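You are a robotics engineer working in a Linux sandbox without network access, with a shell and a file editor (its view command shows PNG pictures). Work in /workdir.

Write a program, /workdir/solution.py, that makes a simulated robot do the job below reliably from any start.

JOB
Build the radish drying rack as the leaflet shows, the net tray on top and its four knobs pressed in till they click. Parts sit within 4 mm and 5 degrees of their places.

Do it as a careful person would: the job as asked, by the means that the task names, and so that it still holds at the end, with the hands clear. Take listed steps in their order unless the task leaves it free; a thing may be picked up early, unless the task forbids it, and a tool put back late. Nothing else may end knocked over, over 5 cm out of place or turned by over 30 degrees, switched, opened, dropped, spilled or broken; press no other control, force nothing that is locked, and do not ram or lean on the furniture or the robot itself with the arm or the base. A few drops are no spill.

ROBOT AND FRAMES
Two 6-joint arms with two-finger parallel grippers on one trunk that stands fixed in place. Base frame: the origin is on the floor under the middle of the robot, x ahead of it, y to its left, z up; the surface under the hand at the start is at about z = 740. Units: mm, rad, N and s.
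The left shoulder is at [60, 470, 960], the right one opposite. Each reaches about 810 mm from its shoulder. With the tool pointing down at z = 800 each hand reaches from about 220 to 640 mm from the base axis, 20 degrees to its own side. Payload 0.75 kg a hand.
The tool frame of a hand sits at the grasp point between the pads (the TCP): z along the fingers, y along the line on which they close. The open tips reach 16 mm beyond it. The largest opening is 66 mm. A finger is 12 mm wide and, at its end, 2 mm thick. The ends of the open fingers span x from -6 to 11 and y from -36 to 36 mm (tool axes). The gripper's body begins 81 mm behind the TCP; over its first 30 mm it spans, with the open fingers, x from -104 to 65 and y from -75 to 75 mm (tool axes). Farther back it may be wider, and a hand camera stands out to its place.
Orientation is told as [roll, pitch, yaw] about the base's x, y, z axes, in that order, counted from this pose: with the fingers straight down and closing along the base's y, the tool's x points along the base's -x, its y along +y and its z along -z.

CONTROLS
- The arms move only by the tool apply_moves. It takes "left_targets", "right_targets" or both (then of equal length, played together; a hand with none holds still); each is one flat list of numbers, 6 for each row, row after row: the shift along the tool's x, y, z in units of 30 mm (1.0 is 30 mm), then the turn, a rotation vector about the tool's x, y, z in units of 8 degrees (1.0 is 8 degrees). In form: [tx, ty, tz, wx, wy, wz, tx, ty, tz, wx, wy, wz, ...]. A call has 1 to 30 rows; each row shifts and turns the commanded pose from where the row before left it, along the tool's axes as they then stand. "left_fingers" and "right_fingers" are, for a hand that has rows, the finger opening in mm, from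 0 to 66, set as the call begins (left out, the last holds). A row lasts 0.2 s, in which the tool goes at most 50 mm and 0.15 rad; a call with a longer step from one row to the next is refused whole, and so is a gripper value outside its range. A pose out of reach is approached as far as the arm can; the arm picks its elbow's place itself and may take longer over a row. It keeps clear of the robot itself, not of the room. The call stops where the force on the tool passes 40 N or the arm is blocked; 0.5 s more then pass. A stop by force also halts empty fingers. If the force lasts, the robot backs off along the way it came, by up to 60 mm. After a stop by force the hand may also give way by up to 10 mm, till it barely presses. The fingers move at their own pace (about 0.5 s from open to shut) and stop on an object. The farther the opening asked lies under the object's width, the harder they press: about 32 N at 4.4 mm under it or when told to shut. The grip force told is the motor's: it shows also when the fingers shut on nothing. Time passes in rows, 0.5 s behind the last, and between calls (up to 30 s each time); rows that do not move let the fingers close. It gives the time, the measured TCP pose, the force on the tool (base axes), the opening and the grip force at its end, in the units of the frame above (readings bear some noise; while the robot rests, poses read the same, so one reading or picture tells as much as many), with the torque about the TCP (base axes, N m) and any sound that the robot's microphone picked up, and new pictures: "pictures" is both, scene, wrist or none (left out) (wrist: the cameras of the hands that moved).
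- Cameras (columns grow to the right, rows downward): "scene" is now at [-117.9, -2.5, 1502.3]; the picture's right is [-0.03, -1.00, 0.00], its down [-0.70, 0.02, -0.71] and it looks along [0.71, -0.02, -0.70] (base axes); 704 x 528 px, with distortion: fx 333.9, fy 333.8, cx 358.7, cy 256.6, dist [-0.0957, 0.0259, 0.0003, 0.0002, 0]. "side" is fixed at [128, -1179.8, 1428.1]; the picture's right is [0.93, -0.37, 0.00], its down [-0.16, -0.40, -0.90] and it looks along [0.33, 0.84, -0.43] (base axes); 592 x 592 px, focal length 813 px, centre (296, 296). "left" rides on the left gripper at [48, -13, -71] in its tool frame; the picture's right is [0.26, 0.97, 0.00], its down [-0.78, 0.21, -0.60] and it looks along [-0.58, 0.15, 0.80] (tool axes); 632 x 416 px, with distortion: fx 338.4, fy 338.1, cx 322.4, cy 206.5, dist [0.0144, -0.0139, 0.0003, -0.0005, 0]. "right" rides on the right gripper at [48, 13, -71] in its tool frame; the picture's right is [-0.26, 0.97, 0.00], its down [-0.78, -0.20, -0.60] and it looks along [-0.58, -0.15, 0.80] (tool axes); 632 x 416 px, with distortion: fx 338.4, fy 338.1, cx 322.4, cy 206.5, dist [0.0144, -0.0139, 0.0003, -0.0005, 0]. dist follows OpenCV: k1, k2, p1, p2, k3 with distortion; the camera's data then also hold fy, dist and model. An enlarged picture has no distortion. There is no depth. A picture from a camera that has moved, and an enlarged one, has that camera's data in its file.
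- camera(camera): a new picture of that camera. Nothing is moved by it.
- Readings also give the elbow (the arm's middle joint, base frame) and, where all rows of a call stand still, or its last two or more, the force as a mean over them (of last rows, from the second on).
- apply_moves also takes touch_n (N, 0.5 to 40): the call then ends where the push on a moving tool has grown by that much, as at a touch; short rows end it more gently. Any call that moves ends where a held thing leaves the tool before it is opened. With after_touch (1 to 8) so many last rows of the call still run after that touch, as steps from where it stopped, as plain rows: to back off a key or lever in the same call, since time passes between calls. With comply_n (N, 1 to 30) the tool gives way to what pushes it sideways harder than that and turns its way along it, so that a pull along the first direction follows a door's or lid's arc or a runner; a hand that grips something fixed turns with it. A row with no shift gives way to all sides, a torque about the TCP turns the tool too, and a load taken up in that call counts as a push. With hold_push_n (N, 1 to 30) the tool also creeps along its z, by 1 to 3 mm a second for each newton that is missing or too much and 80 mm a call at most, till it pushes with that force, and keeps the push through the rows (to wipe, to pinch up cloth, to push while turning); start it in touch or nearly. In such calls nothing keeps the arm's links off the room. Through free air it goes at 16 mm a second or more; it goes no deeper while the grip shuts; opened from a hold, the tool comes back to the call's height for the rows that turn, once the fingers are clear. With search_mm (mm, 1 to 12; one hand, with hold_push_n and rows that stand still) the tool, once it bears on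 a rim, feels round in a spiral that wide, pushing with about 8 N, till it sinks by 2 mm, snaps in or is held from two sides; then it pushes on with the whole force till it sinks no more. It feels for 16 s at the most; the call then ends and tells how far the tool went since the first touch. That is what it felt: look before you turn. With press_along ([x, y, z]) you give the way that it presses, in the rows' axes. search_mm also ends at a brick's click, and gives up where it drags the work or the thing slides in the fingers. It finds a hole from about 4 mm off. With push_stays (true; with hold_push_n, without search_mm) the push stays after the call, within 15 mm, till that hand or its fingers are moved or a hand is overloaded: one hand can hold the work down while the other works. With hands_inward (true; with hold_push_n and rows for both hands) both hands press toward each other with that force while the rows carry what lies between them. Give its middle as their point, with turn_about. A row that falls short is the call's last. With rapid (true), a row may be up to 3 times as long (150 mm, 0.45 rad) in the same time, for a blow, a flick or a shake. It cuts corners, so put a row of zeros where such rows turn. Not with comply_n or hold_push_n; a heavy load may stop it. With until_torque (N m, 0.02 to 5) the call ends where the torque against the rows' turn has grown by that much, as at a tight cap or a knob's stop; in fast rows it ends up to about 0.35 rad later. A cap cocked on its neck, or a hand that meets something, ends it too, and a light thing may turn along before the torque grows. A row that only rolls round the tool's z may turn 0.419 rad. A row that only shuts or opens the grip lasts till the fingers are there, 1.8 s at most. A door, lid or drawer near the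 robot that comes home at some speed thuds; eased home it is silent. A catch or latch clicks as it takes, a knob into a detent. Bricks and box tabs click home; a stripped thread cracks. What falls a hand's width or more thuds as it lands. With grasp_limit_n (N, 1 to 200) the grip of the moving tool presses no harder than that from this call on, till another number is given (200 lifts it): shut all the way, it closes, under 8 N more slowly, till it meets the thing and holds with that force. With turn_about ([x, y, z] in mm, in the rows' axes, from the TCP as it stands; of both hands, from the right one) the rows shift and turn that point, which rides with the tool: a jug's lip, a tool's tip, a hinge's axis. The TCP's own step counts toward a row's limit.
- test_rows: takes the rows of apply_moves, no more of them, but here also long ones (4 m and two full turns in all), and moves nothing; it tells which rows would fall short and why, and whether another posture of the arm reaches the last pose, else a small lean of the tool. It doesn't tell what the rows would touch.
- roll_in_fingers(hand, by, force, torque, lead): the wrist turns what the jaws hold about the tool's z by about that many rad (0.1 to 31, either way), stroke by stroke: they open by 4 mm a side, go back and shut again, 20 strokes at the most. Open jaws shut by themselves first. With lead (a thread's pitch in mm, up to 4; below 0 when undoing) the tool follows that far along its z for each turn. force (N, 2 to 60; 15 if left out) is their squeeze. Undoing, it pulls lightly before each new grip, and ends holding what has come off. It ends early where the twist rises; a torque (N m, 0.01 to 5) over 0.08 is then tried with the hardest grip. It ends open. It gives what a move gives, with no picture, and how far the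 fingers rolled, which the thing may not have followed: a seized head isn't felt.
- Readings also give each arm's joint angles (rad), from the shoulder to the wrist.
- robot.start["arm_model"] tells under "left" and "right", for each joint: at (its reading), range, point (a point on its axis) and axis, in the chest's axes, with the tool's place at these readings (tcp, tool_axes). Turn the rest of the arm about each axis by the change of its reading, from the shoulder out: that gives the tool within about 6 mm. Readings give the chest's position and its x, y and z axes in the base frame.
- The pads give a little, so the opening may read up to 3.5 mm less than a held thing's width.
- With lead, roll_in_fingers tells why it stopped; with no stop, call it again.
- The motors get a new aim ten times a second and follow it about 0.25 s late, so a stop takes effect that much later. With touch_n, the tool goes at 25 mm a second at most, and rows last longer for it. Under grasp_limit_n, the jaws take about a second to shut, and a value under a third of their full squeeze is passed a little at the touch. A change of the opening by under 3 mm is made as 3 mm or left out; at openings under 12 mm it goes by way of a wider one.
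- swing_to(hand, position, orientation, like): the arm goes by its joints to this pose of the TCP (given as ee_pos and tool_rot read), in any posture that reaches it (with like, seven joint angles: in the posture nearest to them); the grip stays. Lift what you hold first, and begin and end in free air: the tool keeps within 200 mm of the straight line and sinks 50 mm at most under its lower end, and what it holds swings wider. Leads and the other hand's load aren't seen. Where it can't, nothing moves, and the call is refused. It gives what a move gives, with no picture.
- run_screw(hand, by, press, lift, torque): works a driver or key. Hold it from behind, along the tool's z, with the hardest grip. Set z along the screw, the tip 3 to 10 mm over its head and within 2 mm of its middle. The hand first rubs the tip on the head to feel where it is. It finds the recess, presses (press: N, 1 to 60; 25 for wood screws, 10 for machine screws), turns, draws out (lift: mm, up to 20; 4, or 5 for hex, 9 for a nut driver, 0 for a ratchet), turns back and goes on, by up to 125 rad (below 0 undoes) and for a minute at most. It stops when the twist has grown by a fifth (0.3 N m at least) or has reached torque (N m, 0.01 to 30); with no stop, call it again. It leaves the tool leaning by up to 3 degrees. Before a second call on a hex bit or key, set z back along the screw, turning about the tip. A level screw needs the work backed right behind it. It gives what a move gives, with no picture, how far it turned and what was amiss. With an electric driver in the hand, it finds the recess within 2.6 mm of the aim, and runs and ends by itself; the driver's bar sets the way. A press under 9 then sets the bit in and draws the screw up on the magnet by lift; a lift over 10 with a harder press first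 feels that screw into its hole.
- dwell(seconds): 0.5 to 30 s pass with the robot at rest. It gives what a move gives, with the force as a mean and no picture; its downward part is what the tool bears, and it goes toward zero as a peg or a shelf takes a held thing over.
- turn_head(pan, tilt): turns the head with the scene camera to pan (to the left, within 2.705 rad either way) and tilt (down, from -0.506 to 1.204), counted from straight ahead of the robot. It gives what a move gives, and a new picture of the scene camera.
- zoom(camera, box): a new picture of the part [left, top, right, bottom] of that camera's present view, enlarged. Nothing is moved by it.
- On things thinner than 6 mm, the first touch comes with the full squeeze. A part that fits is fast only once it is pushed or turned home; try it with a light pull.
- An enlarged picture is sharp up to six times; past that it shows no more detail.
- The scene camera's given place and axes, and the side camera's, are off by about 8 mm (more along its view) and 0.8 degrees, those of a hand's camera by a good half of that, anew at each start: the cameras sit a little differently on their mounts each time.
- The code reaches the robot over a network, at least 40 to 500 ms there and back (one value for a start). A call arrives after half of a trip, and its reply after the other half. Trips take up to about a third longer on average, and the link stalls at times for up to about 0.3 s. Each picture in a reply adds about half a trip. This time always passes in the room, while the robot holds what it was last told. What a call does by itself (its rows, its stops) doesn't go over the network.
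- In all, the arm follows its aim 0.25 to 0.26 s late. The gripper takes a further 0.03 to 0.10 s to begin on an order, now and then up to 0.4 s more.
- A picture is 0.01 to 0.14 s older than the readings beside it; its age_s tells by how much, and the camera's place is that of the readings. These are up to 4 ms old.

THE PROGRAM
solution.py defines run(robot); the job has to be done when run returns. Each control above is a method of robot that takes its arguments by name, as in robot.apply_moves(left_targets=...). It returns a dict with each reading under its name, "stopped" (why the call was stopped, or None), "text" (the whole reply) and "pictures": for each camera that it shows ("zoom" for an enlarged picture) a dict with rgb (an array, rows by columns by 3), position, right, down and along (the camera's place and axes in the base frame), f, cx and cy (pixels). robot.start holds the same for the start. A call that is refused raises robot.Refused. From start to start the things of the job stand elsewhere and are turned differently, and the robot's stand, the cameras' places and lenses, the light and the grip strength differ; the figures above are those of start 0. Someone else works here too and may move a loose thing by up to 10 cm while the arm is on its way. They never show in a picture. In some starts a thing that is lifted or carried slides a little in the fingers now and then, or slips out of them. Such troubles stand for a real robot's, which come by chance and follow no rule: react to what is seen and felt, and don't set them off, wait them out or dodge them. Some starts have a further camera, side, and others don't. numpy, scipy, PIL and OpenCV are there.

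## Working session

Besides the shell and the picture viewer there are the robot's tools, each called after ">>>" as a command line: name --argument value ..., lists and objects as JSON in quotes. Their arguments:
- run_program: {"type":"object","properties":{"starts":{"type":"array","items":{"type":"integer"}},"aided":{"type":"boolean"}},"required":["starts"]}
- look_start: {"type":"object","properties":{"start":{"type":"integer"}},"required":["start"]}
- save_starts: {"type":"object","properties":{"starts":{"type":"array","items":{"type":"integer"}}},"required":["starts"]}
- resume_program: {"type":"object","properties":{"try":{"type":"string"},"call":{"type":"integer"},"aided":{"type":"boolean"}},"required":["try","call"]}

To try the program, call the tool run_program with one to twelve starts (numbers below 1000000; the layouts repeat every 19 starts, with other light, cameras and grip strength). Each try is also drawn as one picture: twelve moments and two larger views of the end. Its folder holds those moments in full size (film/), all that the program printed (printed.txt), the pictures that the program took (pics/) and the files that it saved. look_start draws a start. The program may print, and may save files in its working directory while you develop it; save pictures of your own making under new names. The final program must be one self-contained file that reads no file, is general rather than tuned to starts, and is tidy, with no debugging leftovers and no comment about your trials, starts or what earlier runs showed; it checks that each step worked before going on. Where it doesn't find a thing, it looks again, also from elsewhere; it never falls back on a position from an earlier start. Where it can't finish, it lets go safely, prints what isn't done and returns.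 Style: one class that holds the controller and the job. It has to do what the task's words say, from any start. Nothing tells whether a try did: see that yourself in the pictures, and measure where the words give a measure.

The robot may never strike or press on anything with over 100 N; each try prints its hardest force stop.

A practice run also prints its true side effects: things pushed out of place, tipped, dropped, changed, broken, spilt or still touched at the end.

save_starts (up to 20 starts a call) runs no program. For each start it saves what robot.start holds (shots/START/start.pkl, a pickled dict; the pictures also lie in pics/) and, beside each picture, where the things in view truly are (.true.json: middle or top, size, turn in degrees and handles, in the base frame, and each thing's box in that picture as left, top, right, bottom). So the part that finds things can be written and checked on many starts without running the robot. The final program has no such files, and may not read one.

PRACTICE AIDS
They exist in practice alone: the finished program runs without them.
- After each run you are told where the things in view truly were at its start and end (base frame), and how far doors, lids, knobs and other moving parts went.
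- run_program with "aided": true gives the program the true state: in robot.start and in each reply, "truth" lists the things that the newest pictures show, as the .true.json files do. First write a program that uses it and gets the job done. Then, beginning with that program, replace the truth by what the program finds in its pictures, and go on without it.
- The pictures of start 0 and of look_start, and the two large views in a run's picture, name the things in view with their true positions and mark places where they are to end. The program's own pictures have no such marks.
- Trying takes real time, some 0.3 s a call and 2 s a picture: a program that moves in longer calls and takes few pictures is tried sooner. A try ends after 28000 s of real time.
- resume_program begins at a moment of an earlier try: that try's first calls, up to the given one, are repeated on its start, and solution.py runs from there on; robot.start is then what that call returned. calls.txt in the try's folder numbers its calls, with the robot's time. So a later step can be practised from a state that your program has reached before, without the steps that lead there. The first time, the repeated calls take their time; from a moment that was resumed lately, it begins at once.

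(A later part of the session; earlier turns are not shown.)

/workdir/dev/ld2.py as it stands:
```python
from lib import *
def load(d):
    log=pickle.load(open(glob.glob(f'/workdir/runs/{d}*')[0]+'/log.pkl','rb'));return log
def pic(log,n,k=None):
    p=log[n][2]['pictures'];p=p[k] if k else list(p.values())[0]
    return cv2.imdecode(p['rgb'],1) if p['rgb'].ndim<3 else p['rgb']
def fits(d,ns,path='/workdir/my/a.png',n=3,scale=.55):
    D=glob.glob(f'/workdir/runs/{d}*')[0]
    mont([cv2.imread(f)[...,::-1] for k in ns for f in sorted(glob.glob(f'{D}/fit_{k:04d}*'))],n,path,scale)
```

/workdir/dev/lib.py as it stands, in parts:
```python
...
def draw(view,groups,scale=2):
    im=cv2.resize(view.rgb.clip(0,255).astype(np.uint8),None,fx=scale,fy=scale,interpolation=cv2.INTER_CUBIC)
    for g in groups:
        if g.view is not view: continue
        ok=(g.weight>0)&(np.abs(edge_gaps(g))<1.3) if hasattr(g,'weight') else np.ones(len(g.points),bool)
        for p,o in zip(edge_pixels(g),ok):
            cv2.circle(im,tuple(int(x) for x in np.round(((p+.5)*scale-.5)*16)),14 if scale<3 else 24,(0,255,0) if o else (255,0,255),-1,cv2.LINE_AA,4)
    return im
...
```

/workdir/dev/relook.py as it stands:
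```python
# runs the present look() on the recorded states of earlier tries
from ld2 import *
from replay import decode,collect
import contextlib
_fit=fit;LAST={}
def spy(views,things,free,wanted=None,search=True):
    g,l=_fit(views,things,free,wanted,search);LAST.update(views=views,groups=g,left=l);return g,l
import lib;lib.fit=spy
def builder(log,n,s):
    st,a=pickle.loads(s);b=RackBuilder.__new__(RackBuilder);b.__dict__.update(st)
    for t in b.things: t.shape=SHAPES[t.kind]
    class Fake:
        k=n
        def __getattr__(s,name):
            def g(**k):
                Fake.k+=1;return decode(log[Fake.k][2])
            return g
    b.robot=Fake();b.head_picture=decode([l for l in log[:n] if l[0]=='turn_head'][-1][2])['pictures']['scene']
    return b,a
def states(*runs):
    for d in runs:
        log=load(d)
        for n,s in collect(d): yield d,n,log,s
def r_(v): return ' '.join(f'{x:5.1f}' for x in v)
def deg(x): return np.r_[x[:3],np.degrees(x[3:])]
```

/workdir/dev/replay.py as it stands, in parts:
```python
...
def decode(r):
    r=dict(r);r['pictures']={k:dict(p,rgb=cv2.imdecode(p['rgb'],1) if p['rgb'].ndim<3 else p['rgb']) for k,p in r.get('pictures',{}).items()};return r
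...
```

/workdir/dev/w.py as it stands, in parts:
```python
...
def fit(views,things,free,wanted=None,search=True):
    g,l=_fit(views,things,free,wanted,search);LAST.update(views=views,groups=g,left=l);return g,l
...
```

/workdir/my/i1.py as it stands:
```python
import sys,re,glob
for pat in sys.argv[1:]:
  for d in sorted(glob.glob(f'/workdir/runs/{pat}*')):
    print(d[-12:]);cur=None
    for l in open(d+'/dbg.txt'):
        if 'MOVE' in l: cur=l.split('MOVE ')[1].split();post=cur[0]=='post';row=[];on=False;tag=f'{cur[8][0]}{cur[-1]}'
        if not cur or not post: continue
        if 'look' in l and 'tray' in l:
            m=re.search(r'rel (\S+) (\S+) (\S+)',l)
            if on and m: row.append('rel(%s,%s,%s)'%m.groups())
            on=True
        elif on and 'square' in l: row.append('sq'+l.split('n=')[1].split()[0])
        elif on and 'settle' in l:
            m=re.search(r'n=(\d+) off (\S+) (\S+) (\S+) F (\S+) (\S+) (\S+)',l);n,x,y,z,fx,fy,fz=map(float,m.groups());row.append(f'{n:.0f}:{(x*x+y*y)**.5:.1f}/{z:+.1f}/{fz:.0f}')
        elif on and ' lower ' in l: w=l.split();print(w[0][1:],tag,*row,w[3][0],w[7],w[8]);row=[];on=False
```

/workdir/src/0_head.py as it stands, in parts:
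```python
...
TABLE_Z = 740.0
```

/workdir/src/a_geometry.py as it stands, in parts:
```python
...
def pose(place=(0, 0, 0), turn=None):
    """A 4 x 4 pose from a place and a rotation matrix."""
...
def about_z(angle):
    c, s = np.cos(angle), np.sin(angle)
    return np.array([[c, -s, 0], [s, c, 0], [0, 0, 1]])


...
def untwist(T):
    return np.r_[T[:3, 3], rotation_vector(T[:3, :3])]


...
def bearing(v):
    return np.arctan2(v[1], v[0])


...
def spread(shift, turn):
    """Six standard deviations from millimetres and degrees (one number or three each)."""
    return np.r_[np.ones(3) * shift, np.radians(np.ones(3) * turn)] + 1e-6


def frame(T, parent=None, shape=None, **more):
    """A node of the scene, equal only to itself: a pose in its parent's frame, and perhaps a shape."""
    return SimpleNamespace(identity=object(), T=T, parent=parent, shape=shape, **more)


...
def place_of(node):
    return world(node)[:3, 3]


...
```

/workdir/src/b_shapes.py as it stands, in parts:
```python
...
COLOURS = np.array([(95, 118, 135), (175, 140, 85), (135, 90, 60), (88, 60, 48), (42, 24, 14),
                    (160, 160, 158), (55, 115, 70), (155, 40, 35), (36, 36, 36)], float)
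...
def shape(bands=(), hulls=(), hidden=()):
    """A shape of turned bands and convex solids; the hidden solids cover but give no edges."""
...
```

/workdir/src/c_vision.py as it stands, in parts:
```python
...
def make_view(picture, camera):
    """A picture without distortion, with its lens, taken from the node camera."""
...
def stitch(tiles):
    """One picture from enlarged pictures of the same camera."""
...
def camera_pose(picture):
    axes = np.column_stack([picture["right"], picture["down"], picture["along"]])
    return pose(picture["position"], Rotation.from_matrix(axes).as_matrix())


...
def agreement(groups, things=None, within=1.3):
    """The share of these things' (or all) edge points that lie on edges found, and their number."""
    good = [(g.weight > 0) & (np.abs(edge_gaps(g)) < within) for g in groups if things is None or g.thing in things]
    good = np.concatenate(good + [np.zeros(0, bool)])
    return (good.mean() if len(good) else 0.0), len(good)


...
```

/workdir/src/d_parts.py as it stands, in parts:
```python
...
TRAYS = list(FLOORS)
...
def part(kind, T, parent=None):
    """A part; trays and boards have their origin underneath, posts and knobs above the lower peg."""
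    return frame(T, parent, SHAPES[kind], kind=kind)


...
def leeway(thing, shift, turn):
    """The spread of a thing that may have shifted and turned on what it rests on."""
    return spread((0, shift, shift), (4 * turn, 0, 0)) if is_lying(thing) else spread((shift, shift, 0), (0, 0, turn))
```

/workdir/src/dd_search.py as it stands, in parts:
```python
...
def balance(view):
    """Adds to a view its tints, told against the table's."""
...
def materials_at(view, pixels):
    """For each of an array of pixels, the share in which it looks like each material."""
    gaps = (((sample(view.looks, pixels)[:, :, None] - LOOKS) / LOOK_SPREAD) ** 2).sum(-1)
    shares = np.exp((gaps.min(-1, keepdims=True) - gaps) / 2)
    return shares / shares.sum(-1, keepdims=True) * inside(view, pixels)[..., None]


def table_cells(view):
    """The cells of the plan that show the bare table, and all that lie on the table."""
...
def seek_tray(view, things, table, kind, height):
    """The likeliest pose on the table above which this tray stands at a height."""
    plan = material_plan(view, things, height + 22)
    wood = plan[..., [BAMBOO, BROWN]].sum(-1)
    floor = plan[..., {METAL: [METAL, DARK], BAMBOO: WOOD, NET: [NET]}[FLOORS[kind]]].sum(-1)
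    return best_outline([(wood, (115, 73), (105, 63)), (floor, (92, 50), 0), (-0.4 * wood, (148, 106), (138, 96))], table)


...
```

```bash
cd /workdir && cat my/s3.py; ls runs/043_start76 runs/043_start76/pics | head -30; python my/i1.py 043 2>&1 | cut -c1-230
```

```text
# the survey's vision on all head pictures of earlier tries
import sys;sys.path.insert(0,'/workdir/dev')
from relook import *
V='-v' in sys.argv
def borne(view,things,guess):
    groups,_=fit([view],things+guess,[(guess[0],leeway(guess[0],6,3))],wanted=guess);sh,c=agreement(groups)
    if V: print('      ',guess[0].kind,len(guess),place_of(guess[0]).round(),f'{sh:.2f}',c)
    return sh>.55 and c>8
if V: lib.borne_out=borne
for d in [a for a in sys.argv[1:] if a!='-v']:
    d,*only=d.split(':');log=load(d);S=collect(d)
    for n in [n for n in range(len(log)) if log[n][0]=='turn_head'][1:]:
        if only and str(n) not in only: continue
        st=pickle.loads(S[0][1])[0];lens=st['lens'];st['head'].T=camera_pose(log[n][2]['pictures']['scene'])
        tiles=[];k=n+1
        while k<len(log) and log[k][0]=='zoom': tiles.append(decode(log[k][2])['pictures']['zoom']);k+=1
        t0=time.time();v=balance(make_view(stitch(tiles),lens));bare,table=table_cells(v)
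        lib.DBG=1;things=find_kit(v,table,TRAYS)
        table&=~clutter(v,things,bare)
        for kind in ('knob','post'):
            for _ in range(COUNTS[kind]-len(of_kind(things,kind))): things+=find_stray(v,things,table,kind)
        print(d,n,{k:len(of_kind(things,k))-c for k,c in COUNTS.items() if len(of_kind(things,k))!=c},'built',[len(family(things,t)) for t in of_kind(things,TRAYS[0],'board')],f'{time.time()-t0:.0f}s',flush=True)
        g=visible_edges(v,things,things)
        for x in g: find_edges(x,2)
        cv2.imwrite(f'/workdir/my/tmp/sv_{d}_{n}.jpg',draw(v,g,1)[...,::-1])
runs/043_start76:
calls.txt
dbg.txt
film
film.png
log.pkl
pics
printed.txt
solution.py

runs/043_start76/pics:
000_left.json
000_left.png
000_right.json
000_right.png
000_scene.json
000_scene.png
000_side.json
000_side.png
004_scene.json
004_scene.png
005_zoom.json
005_zoom.png
006_zoom.json
006_zoom.png
007_scene.json
007_scene.png
008_zoom.json
008_zoom.png
009_zoom.json
/043_start76
/043_start77
205 l18 2:0.3/-0.9/1 sq1 4:0.6/-1.1/1 rel(-0.2,0.3,-0.1) 0:0.4/-1.1/1 1:0.7/+0.3/1 2:0.4/+0.1/1 3:0.8/-0.4/-1 1:0.0/+0.3/0 2:1.0/+1.1/4 rel(0.6,-0.3,0.1) T 0.3 0.4
228 l18 2:0.8/-0.3/1 sq0 1:0.6/+0.4/1 rel(-0.1,0.0,0.5) 1:0.4/-0.3/1 2:0.9/+1.0/7 F 0.3 -0.1
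250 l18 0:0.4/+2.0/-2 sq2 3:0.7/+1.1/-1 rel(0.4,0.2,-0.2) 0:0.3/+1.4/-1 3:0.4/+0.0/2 1:0.5/-0.2/1 3:0.8/-1.1/2 1:0.3/+0.4/4 2:0.6/+1.7/8 rel(0.0,0.1,0.3) T 0.2 -0.1
284 r18 1:0.5/-0.9/1 sq0 1:0.6/+0.7/2 rel(-0.2,0.3,-0.4) 4:0.6/-1.1/0 2:0.4/+0.4/2 3:1.0/+0.5/-0 2:0.5/-0.0/1 1:0.6/-0.1/3 1:0.4/+1.3/10 rel(0.1,-0.4,-0.0) F -1.1 1.1
295 r18 1:0.3/+0.0/-2 sq0 3:0.6/-1.2/0 rel(0.3,-0.2,-0.2) F 0.4 -1.2
304 r18 1:0.6/+0.1/-2 sq0 2:0.3/+0.3/1 rel(0.5,0.4,-0.1) F 0.4 -1.2
322 r18 1:0.1/+0.3/-2 sq0 2:0.5/+0.1/1 rel(0.3,-0.3,-0.6) 0:0.4/+0.6/1 3:0.6/+0.7/0 1:0.4/-0.1/1 1:0.2/-0.5/1 1:0.2/-0.3/2 2:0.5/+1.1/6 rel(-0.6,-0.3,-0.2) T 0.3 -0.5
356 r18 2:0.7/+4.2/0 sq1 5:1.1/-1.3/0 rel(0.0,0.1,0.1) 2:0.4/+0.4/0 1:0.3/-0.5/1 1:0.3/+0.1/1 1:0.7/+0.5/1 1:1.6/+0.4/1 1:1.6/+1.2/10 rel(1.1,1.1,-0.1) T 0.3 -0.3
449 l26 2:1.1/-1.8/0 sq0 3:0.5/-1.4/0 rel(0.0,0.3,0.2) 3:0.7/+0.3/-0 3:0.9/+1.2/0 1:0.5/+0.4/0 2:0.3/+0.1/2 1:0.2/-1.1/1 0:0.2/+0.4/1 rel(-0.1,0.1,-0.3) T -0.1 0.5
481 l26 1:0.4/-0.3/2 sq1 1:0.5/+1.0/1 rel(-0.2,-0.3,0.2) 0:0.4/+1.1/1 1:0.6/+0.7/1 2:0.1/-0.6/0 3:0.1/+0.8/1 1:0.1/+0.7/1 2:1.3/+1.2/9 rel(0.5,-0.5,0.0) T -0.0 -0.1
515 r26 1:0.7/-1.3/0 sq0 1:0.5/-0.1/0 rel(-0.4,-0.2,0.2) 0:0.7/-0.4/0 1:0.5/-0.0/2 2:0.1/-0.0/1 1:0.5/-0.2/2 1:0.1/+0.1/2 2:0.1/+0.7/5 rel(-0.0,0.0,-0.0) T 0.1 0.1
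549 r18 2:0.1/-0.5/1 sq0 1:0.4/-0.1/1 rel(0.1,-0.2,0.5) 5:0.5/-1.8/0 2:0.4/+0.1/1 1:0.3/-0.0/1 1:0.3/+0.3/1 1:0.2/+0.4/4 1:0.9/+1.7/7 rel(0.1,0.0,0.1) T 0.1 0.2
/043_start78
169 l18 2:0.6/-0.0/-0 sq2 5:0.5/+0.2/-1 rel(-0.1,0.6,0.0) 0:0.6/+0.1/0 3:0.6/-0.2/0 3:0.3/-2.8/-1 0:0.3/+0.2/-1 1:1.0/+1.4/0 2:0.9/+1.3/6 rel(0.4,-0.1,0.2) T 0.3 -0.2
203 l18 1:0.4/-2.4/0 sq1 4:0.5/+0.9/-0 rel(-0.6,-0.0,0.3) 0:0.3/+1.0/-0 1:0.2/+0.6/1 1:0.4/-0.3/2 3:0.4/-0.1/-1 1:0.8/+2.1/-1 1:1.2/+1.6/8 rel(0.7,-0.6,0.1) T -0.0 0.7
239 r10 2:0.6/+0.8/-2 sq2 3:0.3/-0.0/1 rel(-0.5,-0.2,0.1) 1:0.1/+0.1/-0 1:0.2/-0.3/0 1:0.6/+0.7/1 3:0.8/+0.4/-1 1:0.6/+1.1/-2 2:1.1/+1.3/6 rel(0.8,0.3,0.2) T 0.0 -0.4
271 r18 2:0.4/-0.6/0 sq2 3:0.6/-0.9/1 rel(0.1,0.0,0.6) 5:0.3/+0.3/-0 1:2.1/+1.8/7 F 0.7 -0.7
289 r18 2:0.9/+0.3/-0 sq2 1:0.1/+0.4/1 rel(-0.3,0.1,0.6) 0:0.3/+0.1/1 1:0.4/-0.0/1 1:0.4/-0.4/2 1:0.3/+0.3/1 1:0.2/+0.1/2 2:1.0/+1.2/9 rel(0.1,0.2,0.3) T 0.9 -0.1
407 l26 2:0.5/+0.4/-1 sq1 3:0.5/+1.4/1 rel(0.5,-0.0,0.1) 0:0.3/+1.1/0 1:0.1/+0.6/1 3:0.8/-0.5/-0 2:0.5/-0.7/-0 1:0.6/-0.3/-0 2:0.9/+0.8/-1 rel(-0.0,-0.5,-0.1) F 0.3 1.1
433 l26 2:0.2/+1.1/-0 sq1 5:0.6/+1.0/1 rel(-0.1,0.2,0.0) 1:0.6/+0.5/-1 3:0.4/-0.8/-0 2:0.6/+0.7/2 1:0.3/-0.3/1 1:0.3/-0.4/2 2:0.9/+1.0/8 rel(0.7,0.0,0.1) T -0.4 -0.1
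470 l42 2:0.4/-1.0/0 sq4 2:0.5/+0.1/0 rel(-0.1,0.2,0.5) 1:0.5/-0.6/-0 3:0.7/-1.4/2 1:0.5/+0.4/0 1:0.1/+0.6/2 1:0.1/-0.2/1 2:0.3/+0.8/4 rel(-0.9,0.3,0.2) F 0.3 1.3
495 l42 0:0.4/+2.3/-1 sq2 4:0.4/-0.4/1 rel(-0.1,0.5,0.6) 3:0.3/+0.3/0 3:0.8/+0.6/-0 1:0.5/+0.5/1 1:0.5/-0.2/1 1:0.2/-0.2/1 2:0.6/+1.1/4 rel(-0.6,0.1,0.8) F 0.4 1.0
518 l42 2:1.1/-0.3/-1 sq1 1:0.5/+0.3/1 rel(-1.1,-0.0,0.7) 2:0.2/-0.2/-2 2:0.6/+0.0/2 1:0.0/+0.5/2 3:0.9/-0.2/0 1:0.6/-0.5/1 2:0.4/+1.3/5 rel(-0.7,0.3,0.7) T 0.5 0.7
555 r18 2:1.4/+1.6/-1 sq1 4:0.5/-0.6/-0 rel(0.4,0.3,0.1) 1:0.3/-1.1/1 1:0.0/+0.4/1 3:1.0/+1.5/-1 3:0.4/-1.3/-1 1:0.1/+0.6/0 1:0.1/+0.3/1 rel(-0.1,-0.1,-0.4) T -0.3 0.7
587 r18 1:0.6/+0.0/1 sq2 2:0.4/-0.4/1 rel(0.1,0.3,0.4) 0:0.6/-0.7/2 1:0.6/+0.4/3 3:0.4/-1.3/-0 1:0.6/-0.0/0 1:0.8/+0.1/2 1:1.3/+1.1/7 rel(-0.2,0.2,0.1) T -0.3 0.1
/043_start79
128 l34 2:1.0/-3.0/-0 sq1 1:0.3/+0.4/0 rel(0.3,-0.3,0.2) 0:0.7/+0.2/1 2:0.7/+0.3/0 1:0.2/+0.3/1 1:0.4/-0.7/1 1:0.3/+0.7/2 2:0.7/+0.8/4 rel(0.5,0.0,-0.2) T -0.1 0.2
155 l10 1:0.3/+0.6/0 sq0 1:0.1/-0.1/1 rel(0.4,-0.3,0.1) 0:0.6/-0.1/1 1:0.4/+0.4/1 1:0.6/-0.5/2 1:0.4/+0.4/1 1:0.3/-0.1/2 2:0.4/+1.3/8 rel(0.1,0.2,-0.1) T 0.2 0.0
192 r34 2:1.3/+2.0/-1 sq2 2:0.5/-0.5/-0 rel(0.2,0.2,-0.2) 0:0.4/-0.3/-0 3:0.8/+0.1/0 3:1.4/-2.1/-0 2:0.4/-0.5/2 1:0.4/+0.9/1 2:1.6/+1.5/1 rel(0.2,0.3,0.1) T -0.4 0.8
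225 r18 1:0.5/+1.5/1 sq0 1:0.5/-0.6/1 rel(0.3,0.2,0.5) 2:0.2/+0.2/0 3:0.1/+0.1/0 2:0.3/-0.2/1 1:0.4/+0.5/0 1:1.0/+0.7/1 2:1.5/+1.4/3 rel(0.5,0.7,0.3) T -0.5 0.7
313 l34 2:1.0/+6.0/0 sq4 3:0.6/-0.8/0 rel(0.2,0.1,-0.1) 0:0.5/-0.7/-0 1:0.1/+0.6/-0 3:1.4/+7.0/-1 F -0.7 -0.3
330 l34 1:0.4/+3.3/-0 sq0 2:0.1/-1.3/1 rel(0.3,0.0,0.1) 0:0.2/-1.4/1 1:0.2/-0.2/1 2:0.1/-0.5/2 1:0.1/-0.0/2 1:0.1/+0.3/1 2:1.2/+0.3/7 rel(0.4,0.3,-0.2) T -0.2 -0.7
364 l18 1:0.6/-2.5/1 sq1 4:0.7/+0.6/-0 rel(0.6,0.1,0.1) 0:0.3/+0.8/-2 1:0.2/+0.5/-0 1:0.3/+0.1/0 3:0.3/-1.0/0 1:0.3/+0.4/2 2:1.3/+1.1/8 rel(0.6,-0.0,0.0) T -0.1 -0.2
395 r42 2:0.5/-2.4/0 sq2 1:0.4/+0.1/-0 rel(-0.4,-0.9,0.2) 0:0.3/+0.3/-0 3:1.1/+2.7/-1 F -0.3 -0.1
418 r42 2:0.3/+0.3/-1 sq3 0:0.6/-0.2/0 rel(-0.2,-0.8,0.2) 2:0.6/-1.2/-1 2:0.7/+0.8/1 2:0.4/-0.6/-0 3:0.5/-2.2/0 0:0.5/+0.3/0 2:1.1/+1.3/5 rel(0.1,0.0,-0.1) T -0.1 -0.0
447 r26 2:1.0/+2.2/-0 sq0 2:0.5/+0.7/-1 rel(-0.2,0.2,0.4) 1:0.2/+0.3/0 2:0.2/-0.1/-1 1:0.5/+0.2/-0 1:0.2/-0.1/-1 1:0.7/-0.0/0 2:0.2/+1.3/-0 rel(0.2,0.4,-0.1) T 0.2 -0.3
```

View /workdir/runs/043_start76/film.png

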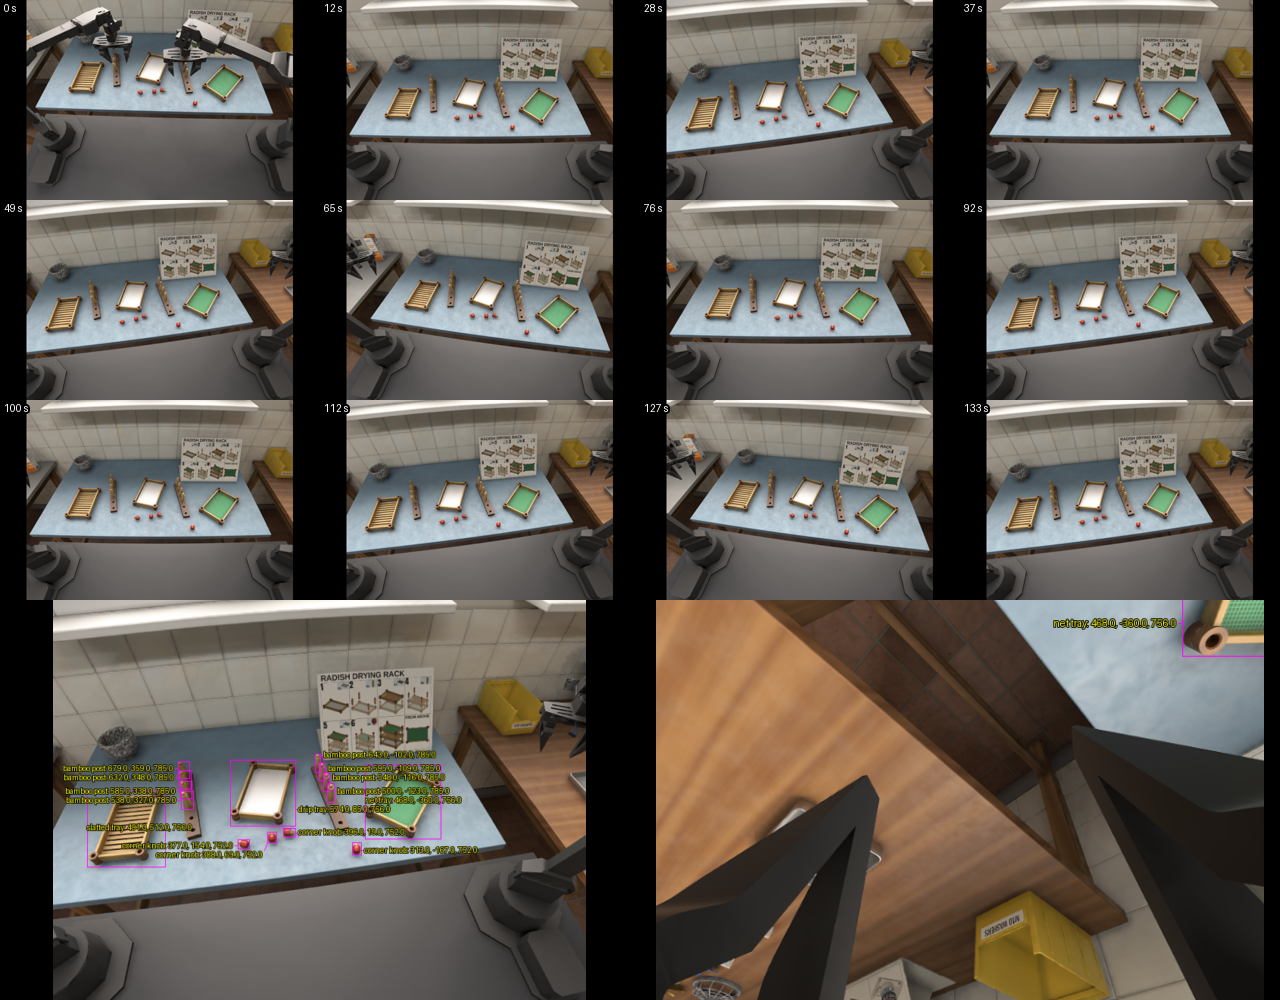

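```bash
cd /workdir && cat dev/relook.py dev/lib.py; cat > my/s4.py <<'EOF'
# head calibration and first survey on recorded pictures
import sys;sys.path.insert(0,'/workdir/dev')
from relook import *
def views(log):
    for n in range(len(log)):
        if log[n][0]=='turn_head':
            tiles=[];k=n+1
            while k<len(log) and log[k][0]=='zoom': tiles.append(decode(log[k][2])['pictures']['zoom']);k+=1
            yield n,camera_pose(log[n][2]['pictures']['scene']),stitch(tiles)
log=load(sys.argv[1]);head=frame(np.eye(4));lens=frame(np.eye(4),head)
vs=views(log);n,head.T,pic=next(vs)
view,trays=balance(make_view(pic,lens)),[]
table=table_cells(view)[1]
for kind in TRAYS[::-1]:
    tray=part(kind,seek_tray(view,trays,table,kind,0));print(kind,place_of(tray),np.degrees(bearing(tray.T[:,0])))
    g=fit([view],[tray],[(tray,spread(6,(1,1,3)))])[0];print('  ',agreement(g),place_of(tray))
    if agreement(g)[0]>.55: trays.append(part(kind,pose((*tray.T[:2,3],TABLE_Z),about_z(bearing(tray.T[:,0])))))
    if kind=='slatted tray': cv2.imwrite('/workdir/my/tmp/a.jpg',draw(view,g,1)[...,::-1])
for _ in range(2):
    g=fit([view],trays,[(lens,spread(8,0.8))]+[(t,leeway(t,15,3)) for t in trays],search=False)[0];print(agreement(g),deg(untwist(lens.T)))
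m=materials_at(view,np.mgrid[0:view.size[0],0:view.size[1]].T).argmax(-1)
cv2.imwrite('/workdir/my/tmp/b.png',np.vstack([view.rgb,COLOURS[m]])[...,::-1])
EOF
python my/s4.py 043_start76
```

```text
# runs the present look() on the recorded states of earlier tries
from ld2 import *
from replay import decode,collect
import contextlib
_fit=fit;LAST={}
def spy(views,things,free,wanted=None,search=True):
    g,l=_fit(views,things,free,wanted,search);LAST.update(views=views,groups=g,left=l);return g,l
import lib;lib.fit=spy
def builder(log,n,s):
    st,a=pickle.loads(s);b=RackBuilder.__new__(RackBuilder);b.__dict__.update(st)
    for t in b.things: t.shape=SHAPES[t.kind]
    class Fake:
        k=n
        def __getattr__(s,name):
            def g(**k):
                Fake.k+=1;return decode(log[Fake.k][2])
            return g
    b.robot=Fake();b.head_picture=decode([l for l in log[:n] if l[0]=='turn_head'][-1][2])['pictures']['scene']
    return b,a
def states(*runs):
    for d in runs:
        log=load(d)
        for n,s in collect(d): yield d,n,log,s
def r_(v): return ' '.join(f'{x:5.1f}' for x in v)
def deg(x): return np.r_[x[:3],np.degrees(x[3:])]
import glob,time,pickle,json,sys
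import os
for _p in sorted(glob.glob(os.environ.get('SRC','/workdir/src')+'/*.py')): exec(compile(open(_p).read(),_p,'exec'))
np.set_printoptions(precision=2,suppress=True,linewidth=170)
def draw(view,groups,scale=2):
    im=cv2.resize(view.rgb.clip(0,255).astype(np.uint8),None,fx=scale,fy=scale,interpolation=cv2.INTER_CUBIC)
    for g in groups:
        if g.view is not view: continue
        ok=(g.weight>0)&(np.abs(edge_gaps(g))<1.3) if hasattr(g,'weight') else np.ones(len(g.points),bool)
        for p,o in zip(edge_pixels(g),ok):
            cv2.circle(im,tuple(int(x) for x in np.round(((p+.5)*scale-.5)*16)),14 if scale<3 else 24,(0,255,0) if o else (255,0,255),-1,cv2.LINE_AA,4)
    return im
def mont(ims,n,path,scale=1):
    h=max(i.shape[0] for i in ims);w=max(i.shape[1] for i in ims)
    ims=[np.pad(i,((0,h-i.shape[0]),(0,w-i.shape[1]),(0,0))) for i in ims]
    while len(ims)%n: ims.append(ims[0]*0)
    m=np.vstack([np.hstack(ims[i:i+n]) for i in range(0,len(ims),n)])
    if scale!=1: m=cv2.resize(m,None,fx=scale,fy=scale,interpolation=cv2.INTER_AREA if scale<1 else cv2.INTER_CUBIC)
    cv2.imwrite(path,m[...,::-1])
def truth_things(T):
    out=[];seen=set()
    for t in T:
        c=np.array(t['centre']);a=np.radians(t['yaw']);n=t['name']
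        if (n,tuple(c)) in seen: continue
        seen.add((n,tuple(c)))
        if 'tray' in n: out.append(part(n,pose(c-[0,0,16],about_z(a))))
        elif 'knob' in n:
            R=about_z(a+np.pi)@about_y(np.pi/2);out.append(part('knob',pose(c-4.5*R[:,2],R)))
    P=np.array(sorted({tuple(t['centre']) for t in T if 'post' in t['name']}));dy=[o for o in out if o.kind=='drip tray'][0].T[1,3]
    for side in (P[P[:,1]>dy],P[P[:,1]<dy]):
        if len(side)<4: continue
        d=unit(side[-1]-side[0]);c=side.mean(0)-48*d
        b=part('board',pose([c[0],c[1],740],about_z(bearing(d))));out.append(b)
        for k in range(2,6): out.append(part('post',pose(HOLES[k]),b))
    return out
def shot(s):
    r=pickle.load(open(f'/workdir/shots/{s}/start.pkl','rb'));T=[]
    for f in sorted(glob.glob(f'/workdir/shots/{s}/pics/*.true.json')):
        t=json.load(open(f));T+=t if isinstance(t,list) else t['things']
    return r,truth_things(T)
net tray [ 458. -356.  740.] -40.0
   (np.float64(0.6875), 272) [ 464.53 -356.7   739.68]
slatted tray [482. 496. 740.] 0.0
   (np.float64(0.367983367983368), 481) [485.19 499.89 738.15]
drip tray [562.  80. 740.] -14.999999999999998
   (np.float64(0.8856088560885609), 271) [569.27  79.76 736.53]
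(np.float64(0.9123134328358209), 536) [-0.54 -3.61 -9.56  0.17 -0.05  0.09]
(np.float64(0.9213483146067416), 534) [ -0.5   -5.61 -11.64   0.04  -0.08   0.11][ WARN:0@2.492] global loadsave.cpp:1063 imwrite_ Unsupported depth image for selected encoder is fallbacked to CV_8U.
```

```bash
cd /workdir && python -c "
import cv2
a=cv2.imread('my/tmp/a.jpg');print(a.shape)
h,w=a.shape[:2]
cv2.imwrite('my/tmp/c.png',cv2.resize(a[h//4:,:w//3],None,fx=2.2,fy=2.2,interpolation=cv2.INTER_CUBIC))"
```

```text
(528, 1397, 3)
```

View /workdir/my/tmp/c.png

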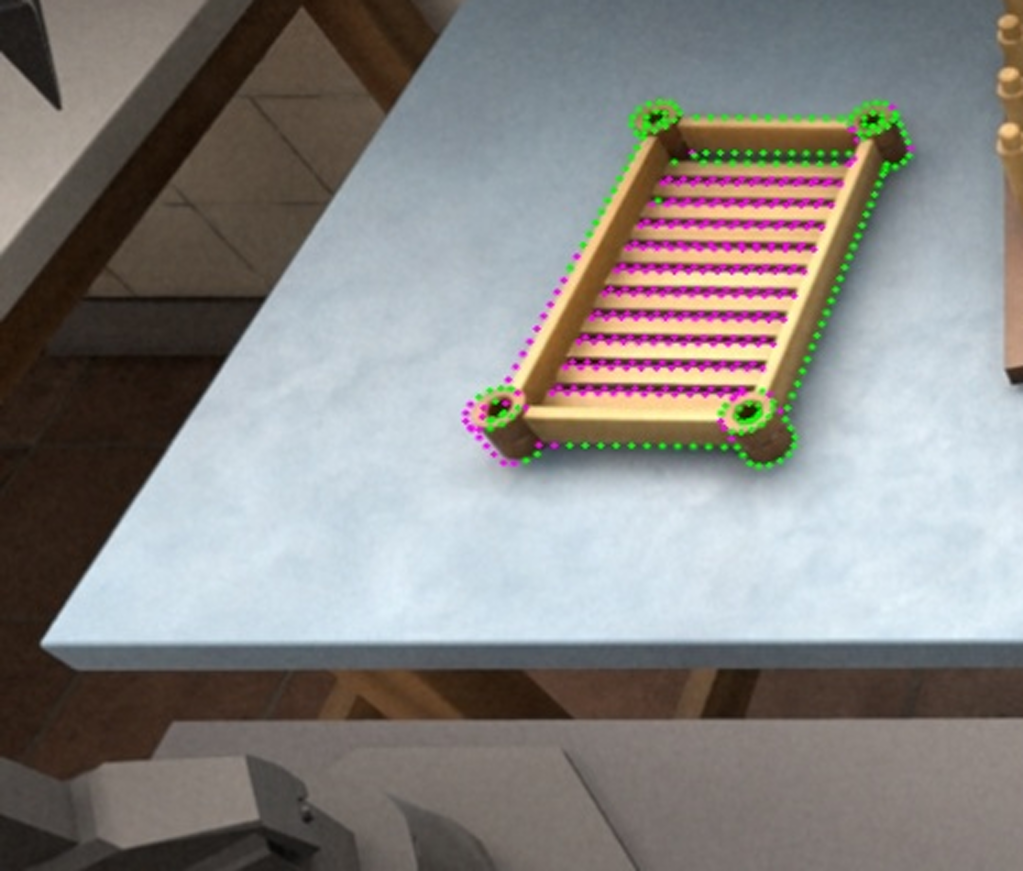

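```bash
cd /workdir && cat dev/ld2.py; cat my/l4.py | head -40; (for r in 043_start77 043_start78; do python dev/replay.py $r; done & python dev/replay.py 043_start79; wait) 2>&1 | tail
```

```text
from lib import *
def load(d):
    log=pickle.load(open(glob.glob(f'/workdir/runs/{d}*')[0]+'/log.pkl','rb'));return log
def pic(log,n,k=None):
    p=log[n][2]['pictures'];p=p[k] if k else list(p.values())[0]
    return cv2.imdecode(p['rgb'],1) if p['rgb'].ndim<3 else p['rgb']
def fits(d,ns,path='/workdir/my/a.png',n=3,scale=.55):
    D=glob.glob(f'/workdir/runs/{d}*')[0]
    mont([cv2.imread(f)[...,::-1] for k in ns for f in sorted(glob.glob(f'{D}/fit_{k:04d}*'))],n,path,scale)
import sys;sys.path.insert(0,'/workdir/dev')
from relook import *
for d,n,log,s in states('026_start38','026_start46','026_start49'):
    b,a=builder(log,n,s);arm,target=a[:2];t=arm.held
    if not t or t.kind!='post' or target is None: continue
    c=min((carry(world(target),c) for c in CORNERS),key=lambda c:np.linalg.norm(c-place_of(t)))
    if place_of(t)[2]-c[2]>6: continue
    b.look(*a)
    c=min((carry(world(target),c) for c in CORNERS),key=lambda c:np.linalg.norm(c-place_of(t)))
    W=world(t);top=carry(W,POST_BODY*UP);ax=unit(top-(c-6*UP))
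    line=f'{d[-2:]} {n+1} believed {r_(np.degrees(W[:2,2]))} miss {r_(carry(W,-6*UP)-c+6*UP)} | simple {r_(np.degrees(ax[:2]))} = {angle_between(ax,UP):.1f}'
    b,a=builder(log,n,s);arm,target=a[:2];t=arm.held
    k=min(CORNERS,key=lambda k:np.linalg.norm(carry(world(target),k)-c))
    attach(t,target);t.T=pose(k,t.T[:3,:3]);v=b.hand_view(arm);root=lineage(target)[-1]
    g,l=fit([v],b.things+arm.fingers+[arm.body],[(arm.hand,spread(1.5,.4)),(root,leeway(root,5,2)),(t,spread((.2,.2,1.5),(2,2,0)))],family(b.things,root))
    W=world(t);print(line,'| joint',r_(np.degrees(W[:2,2])),f'= {angle_between(W[:3,2],UP):.1f}',r_(t.T[:3,3]-k),f'a={agreement(g,[t])[0]:.2f} {agreement(g,[target])[0]:.2f}')
The rack is built and its four knobs have clicked.
043_start79 99
043_start77 77
043_start78 77
```

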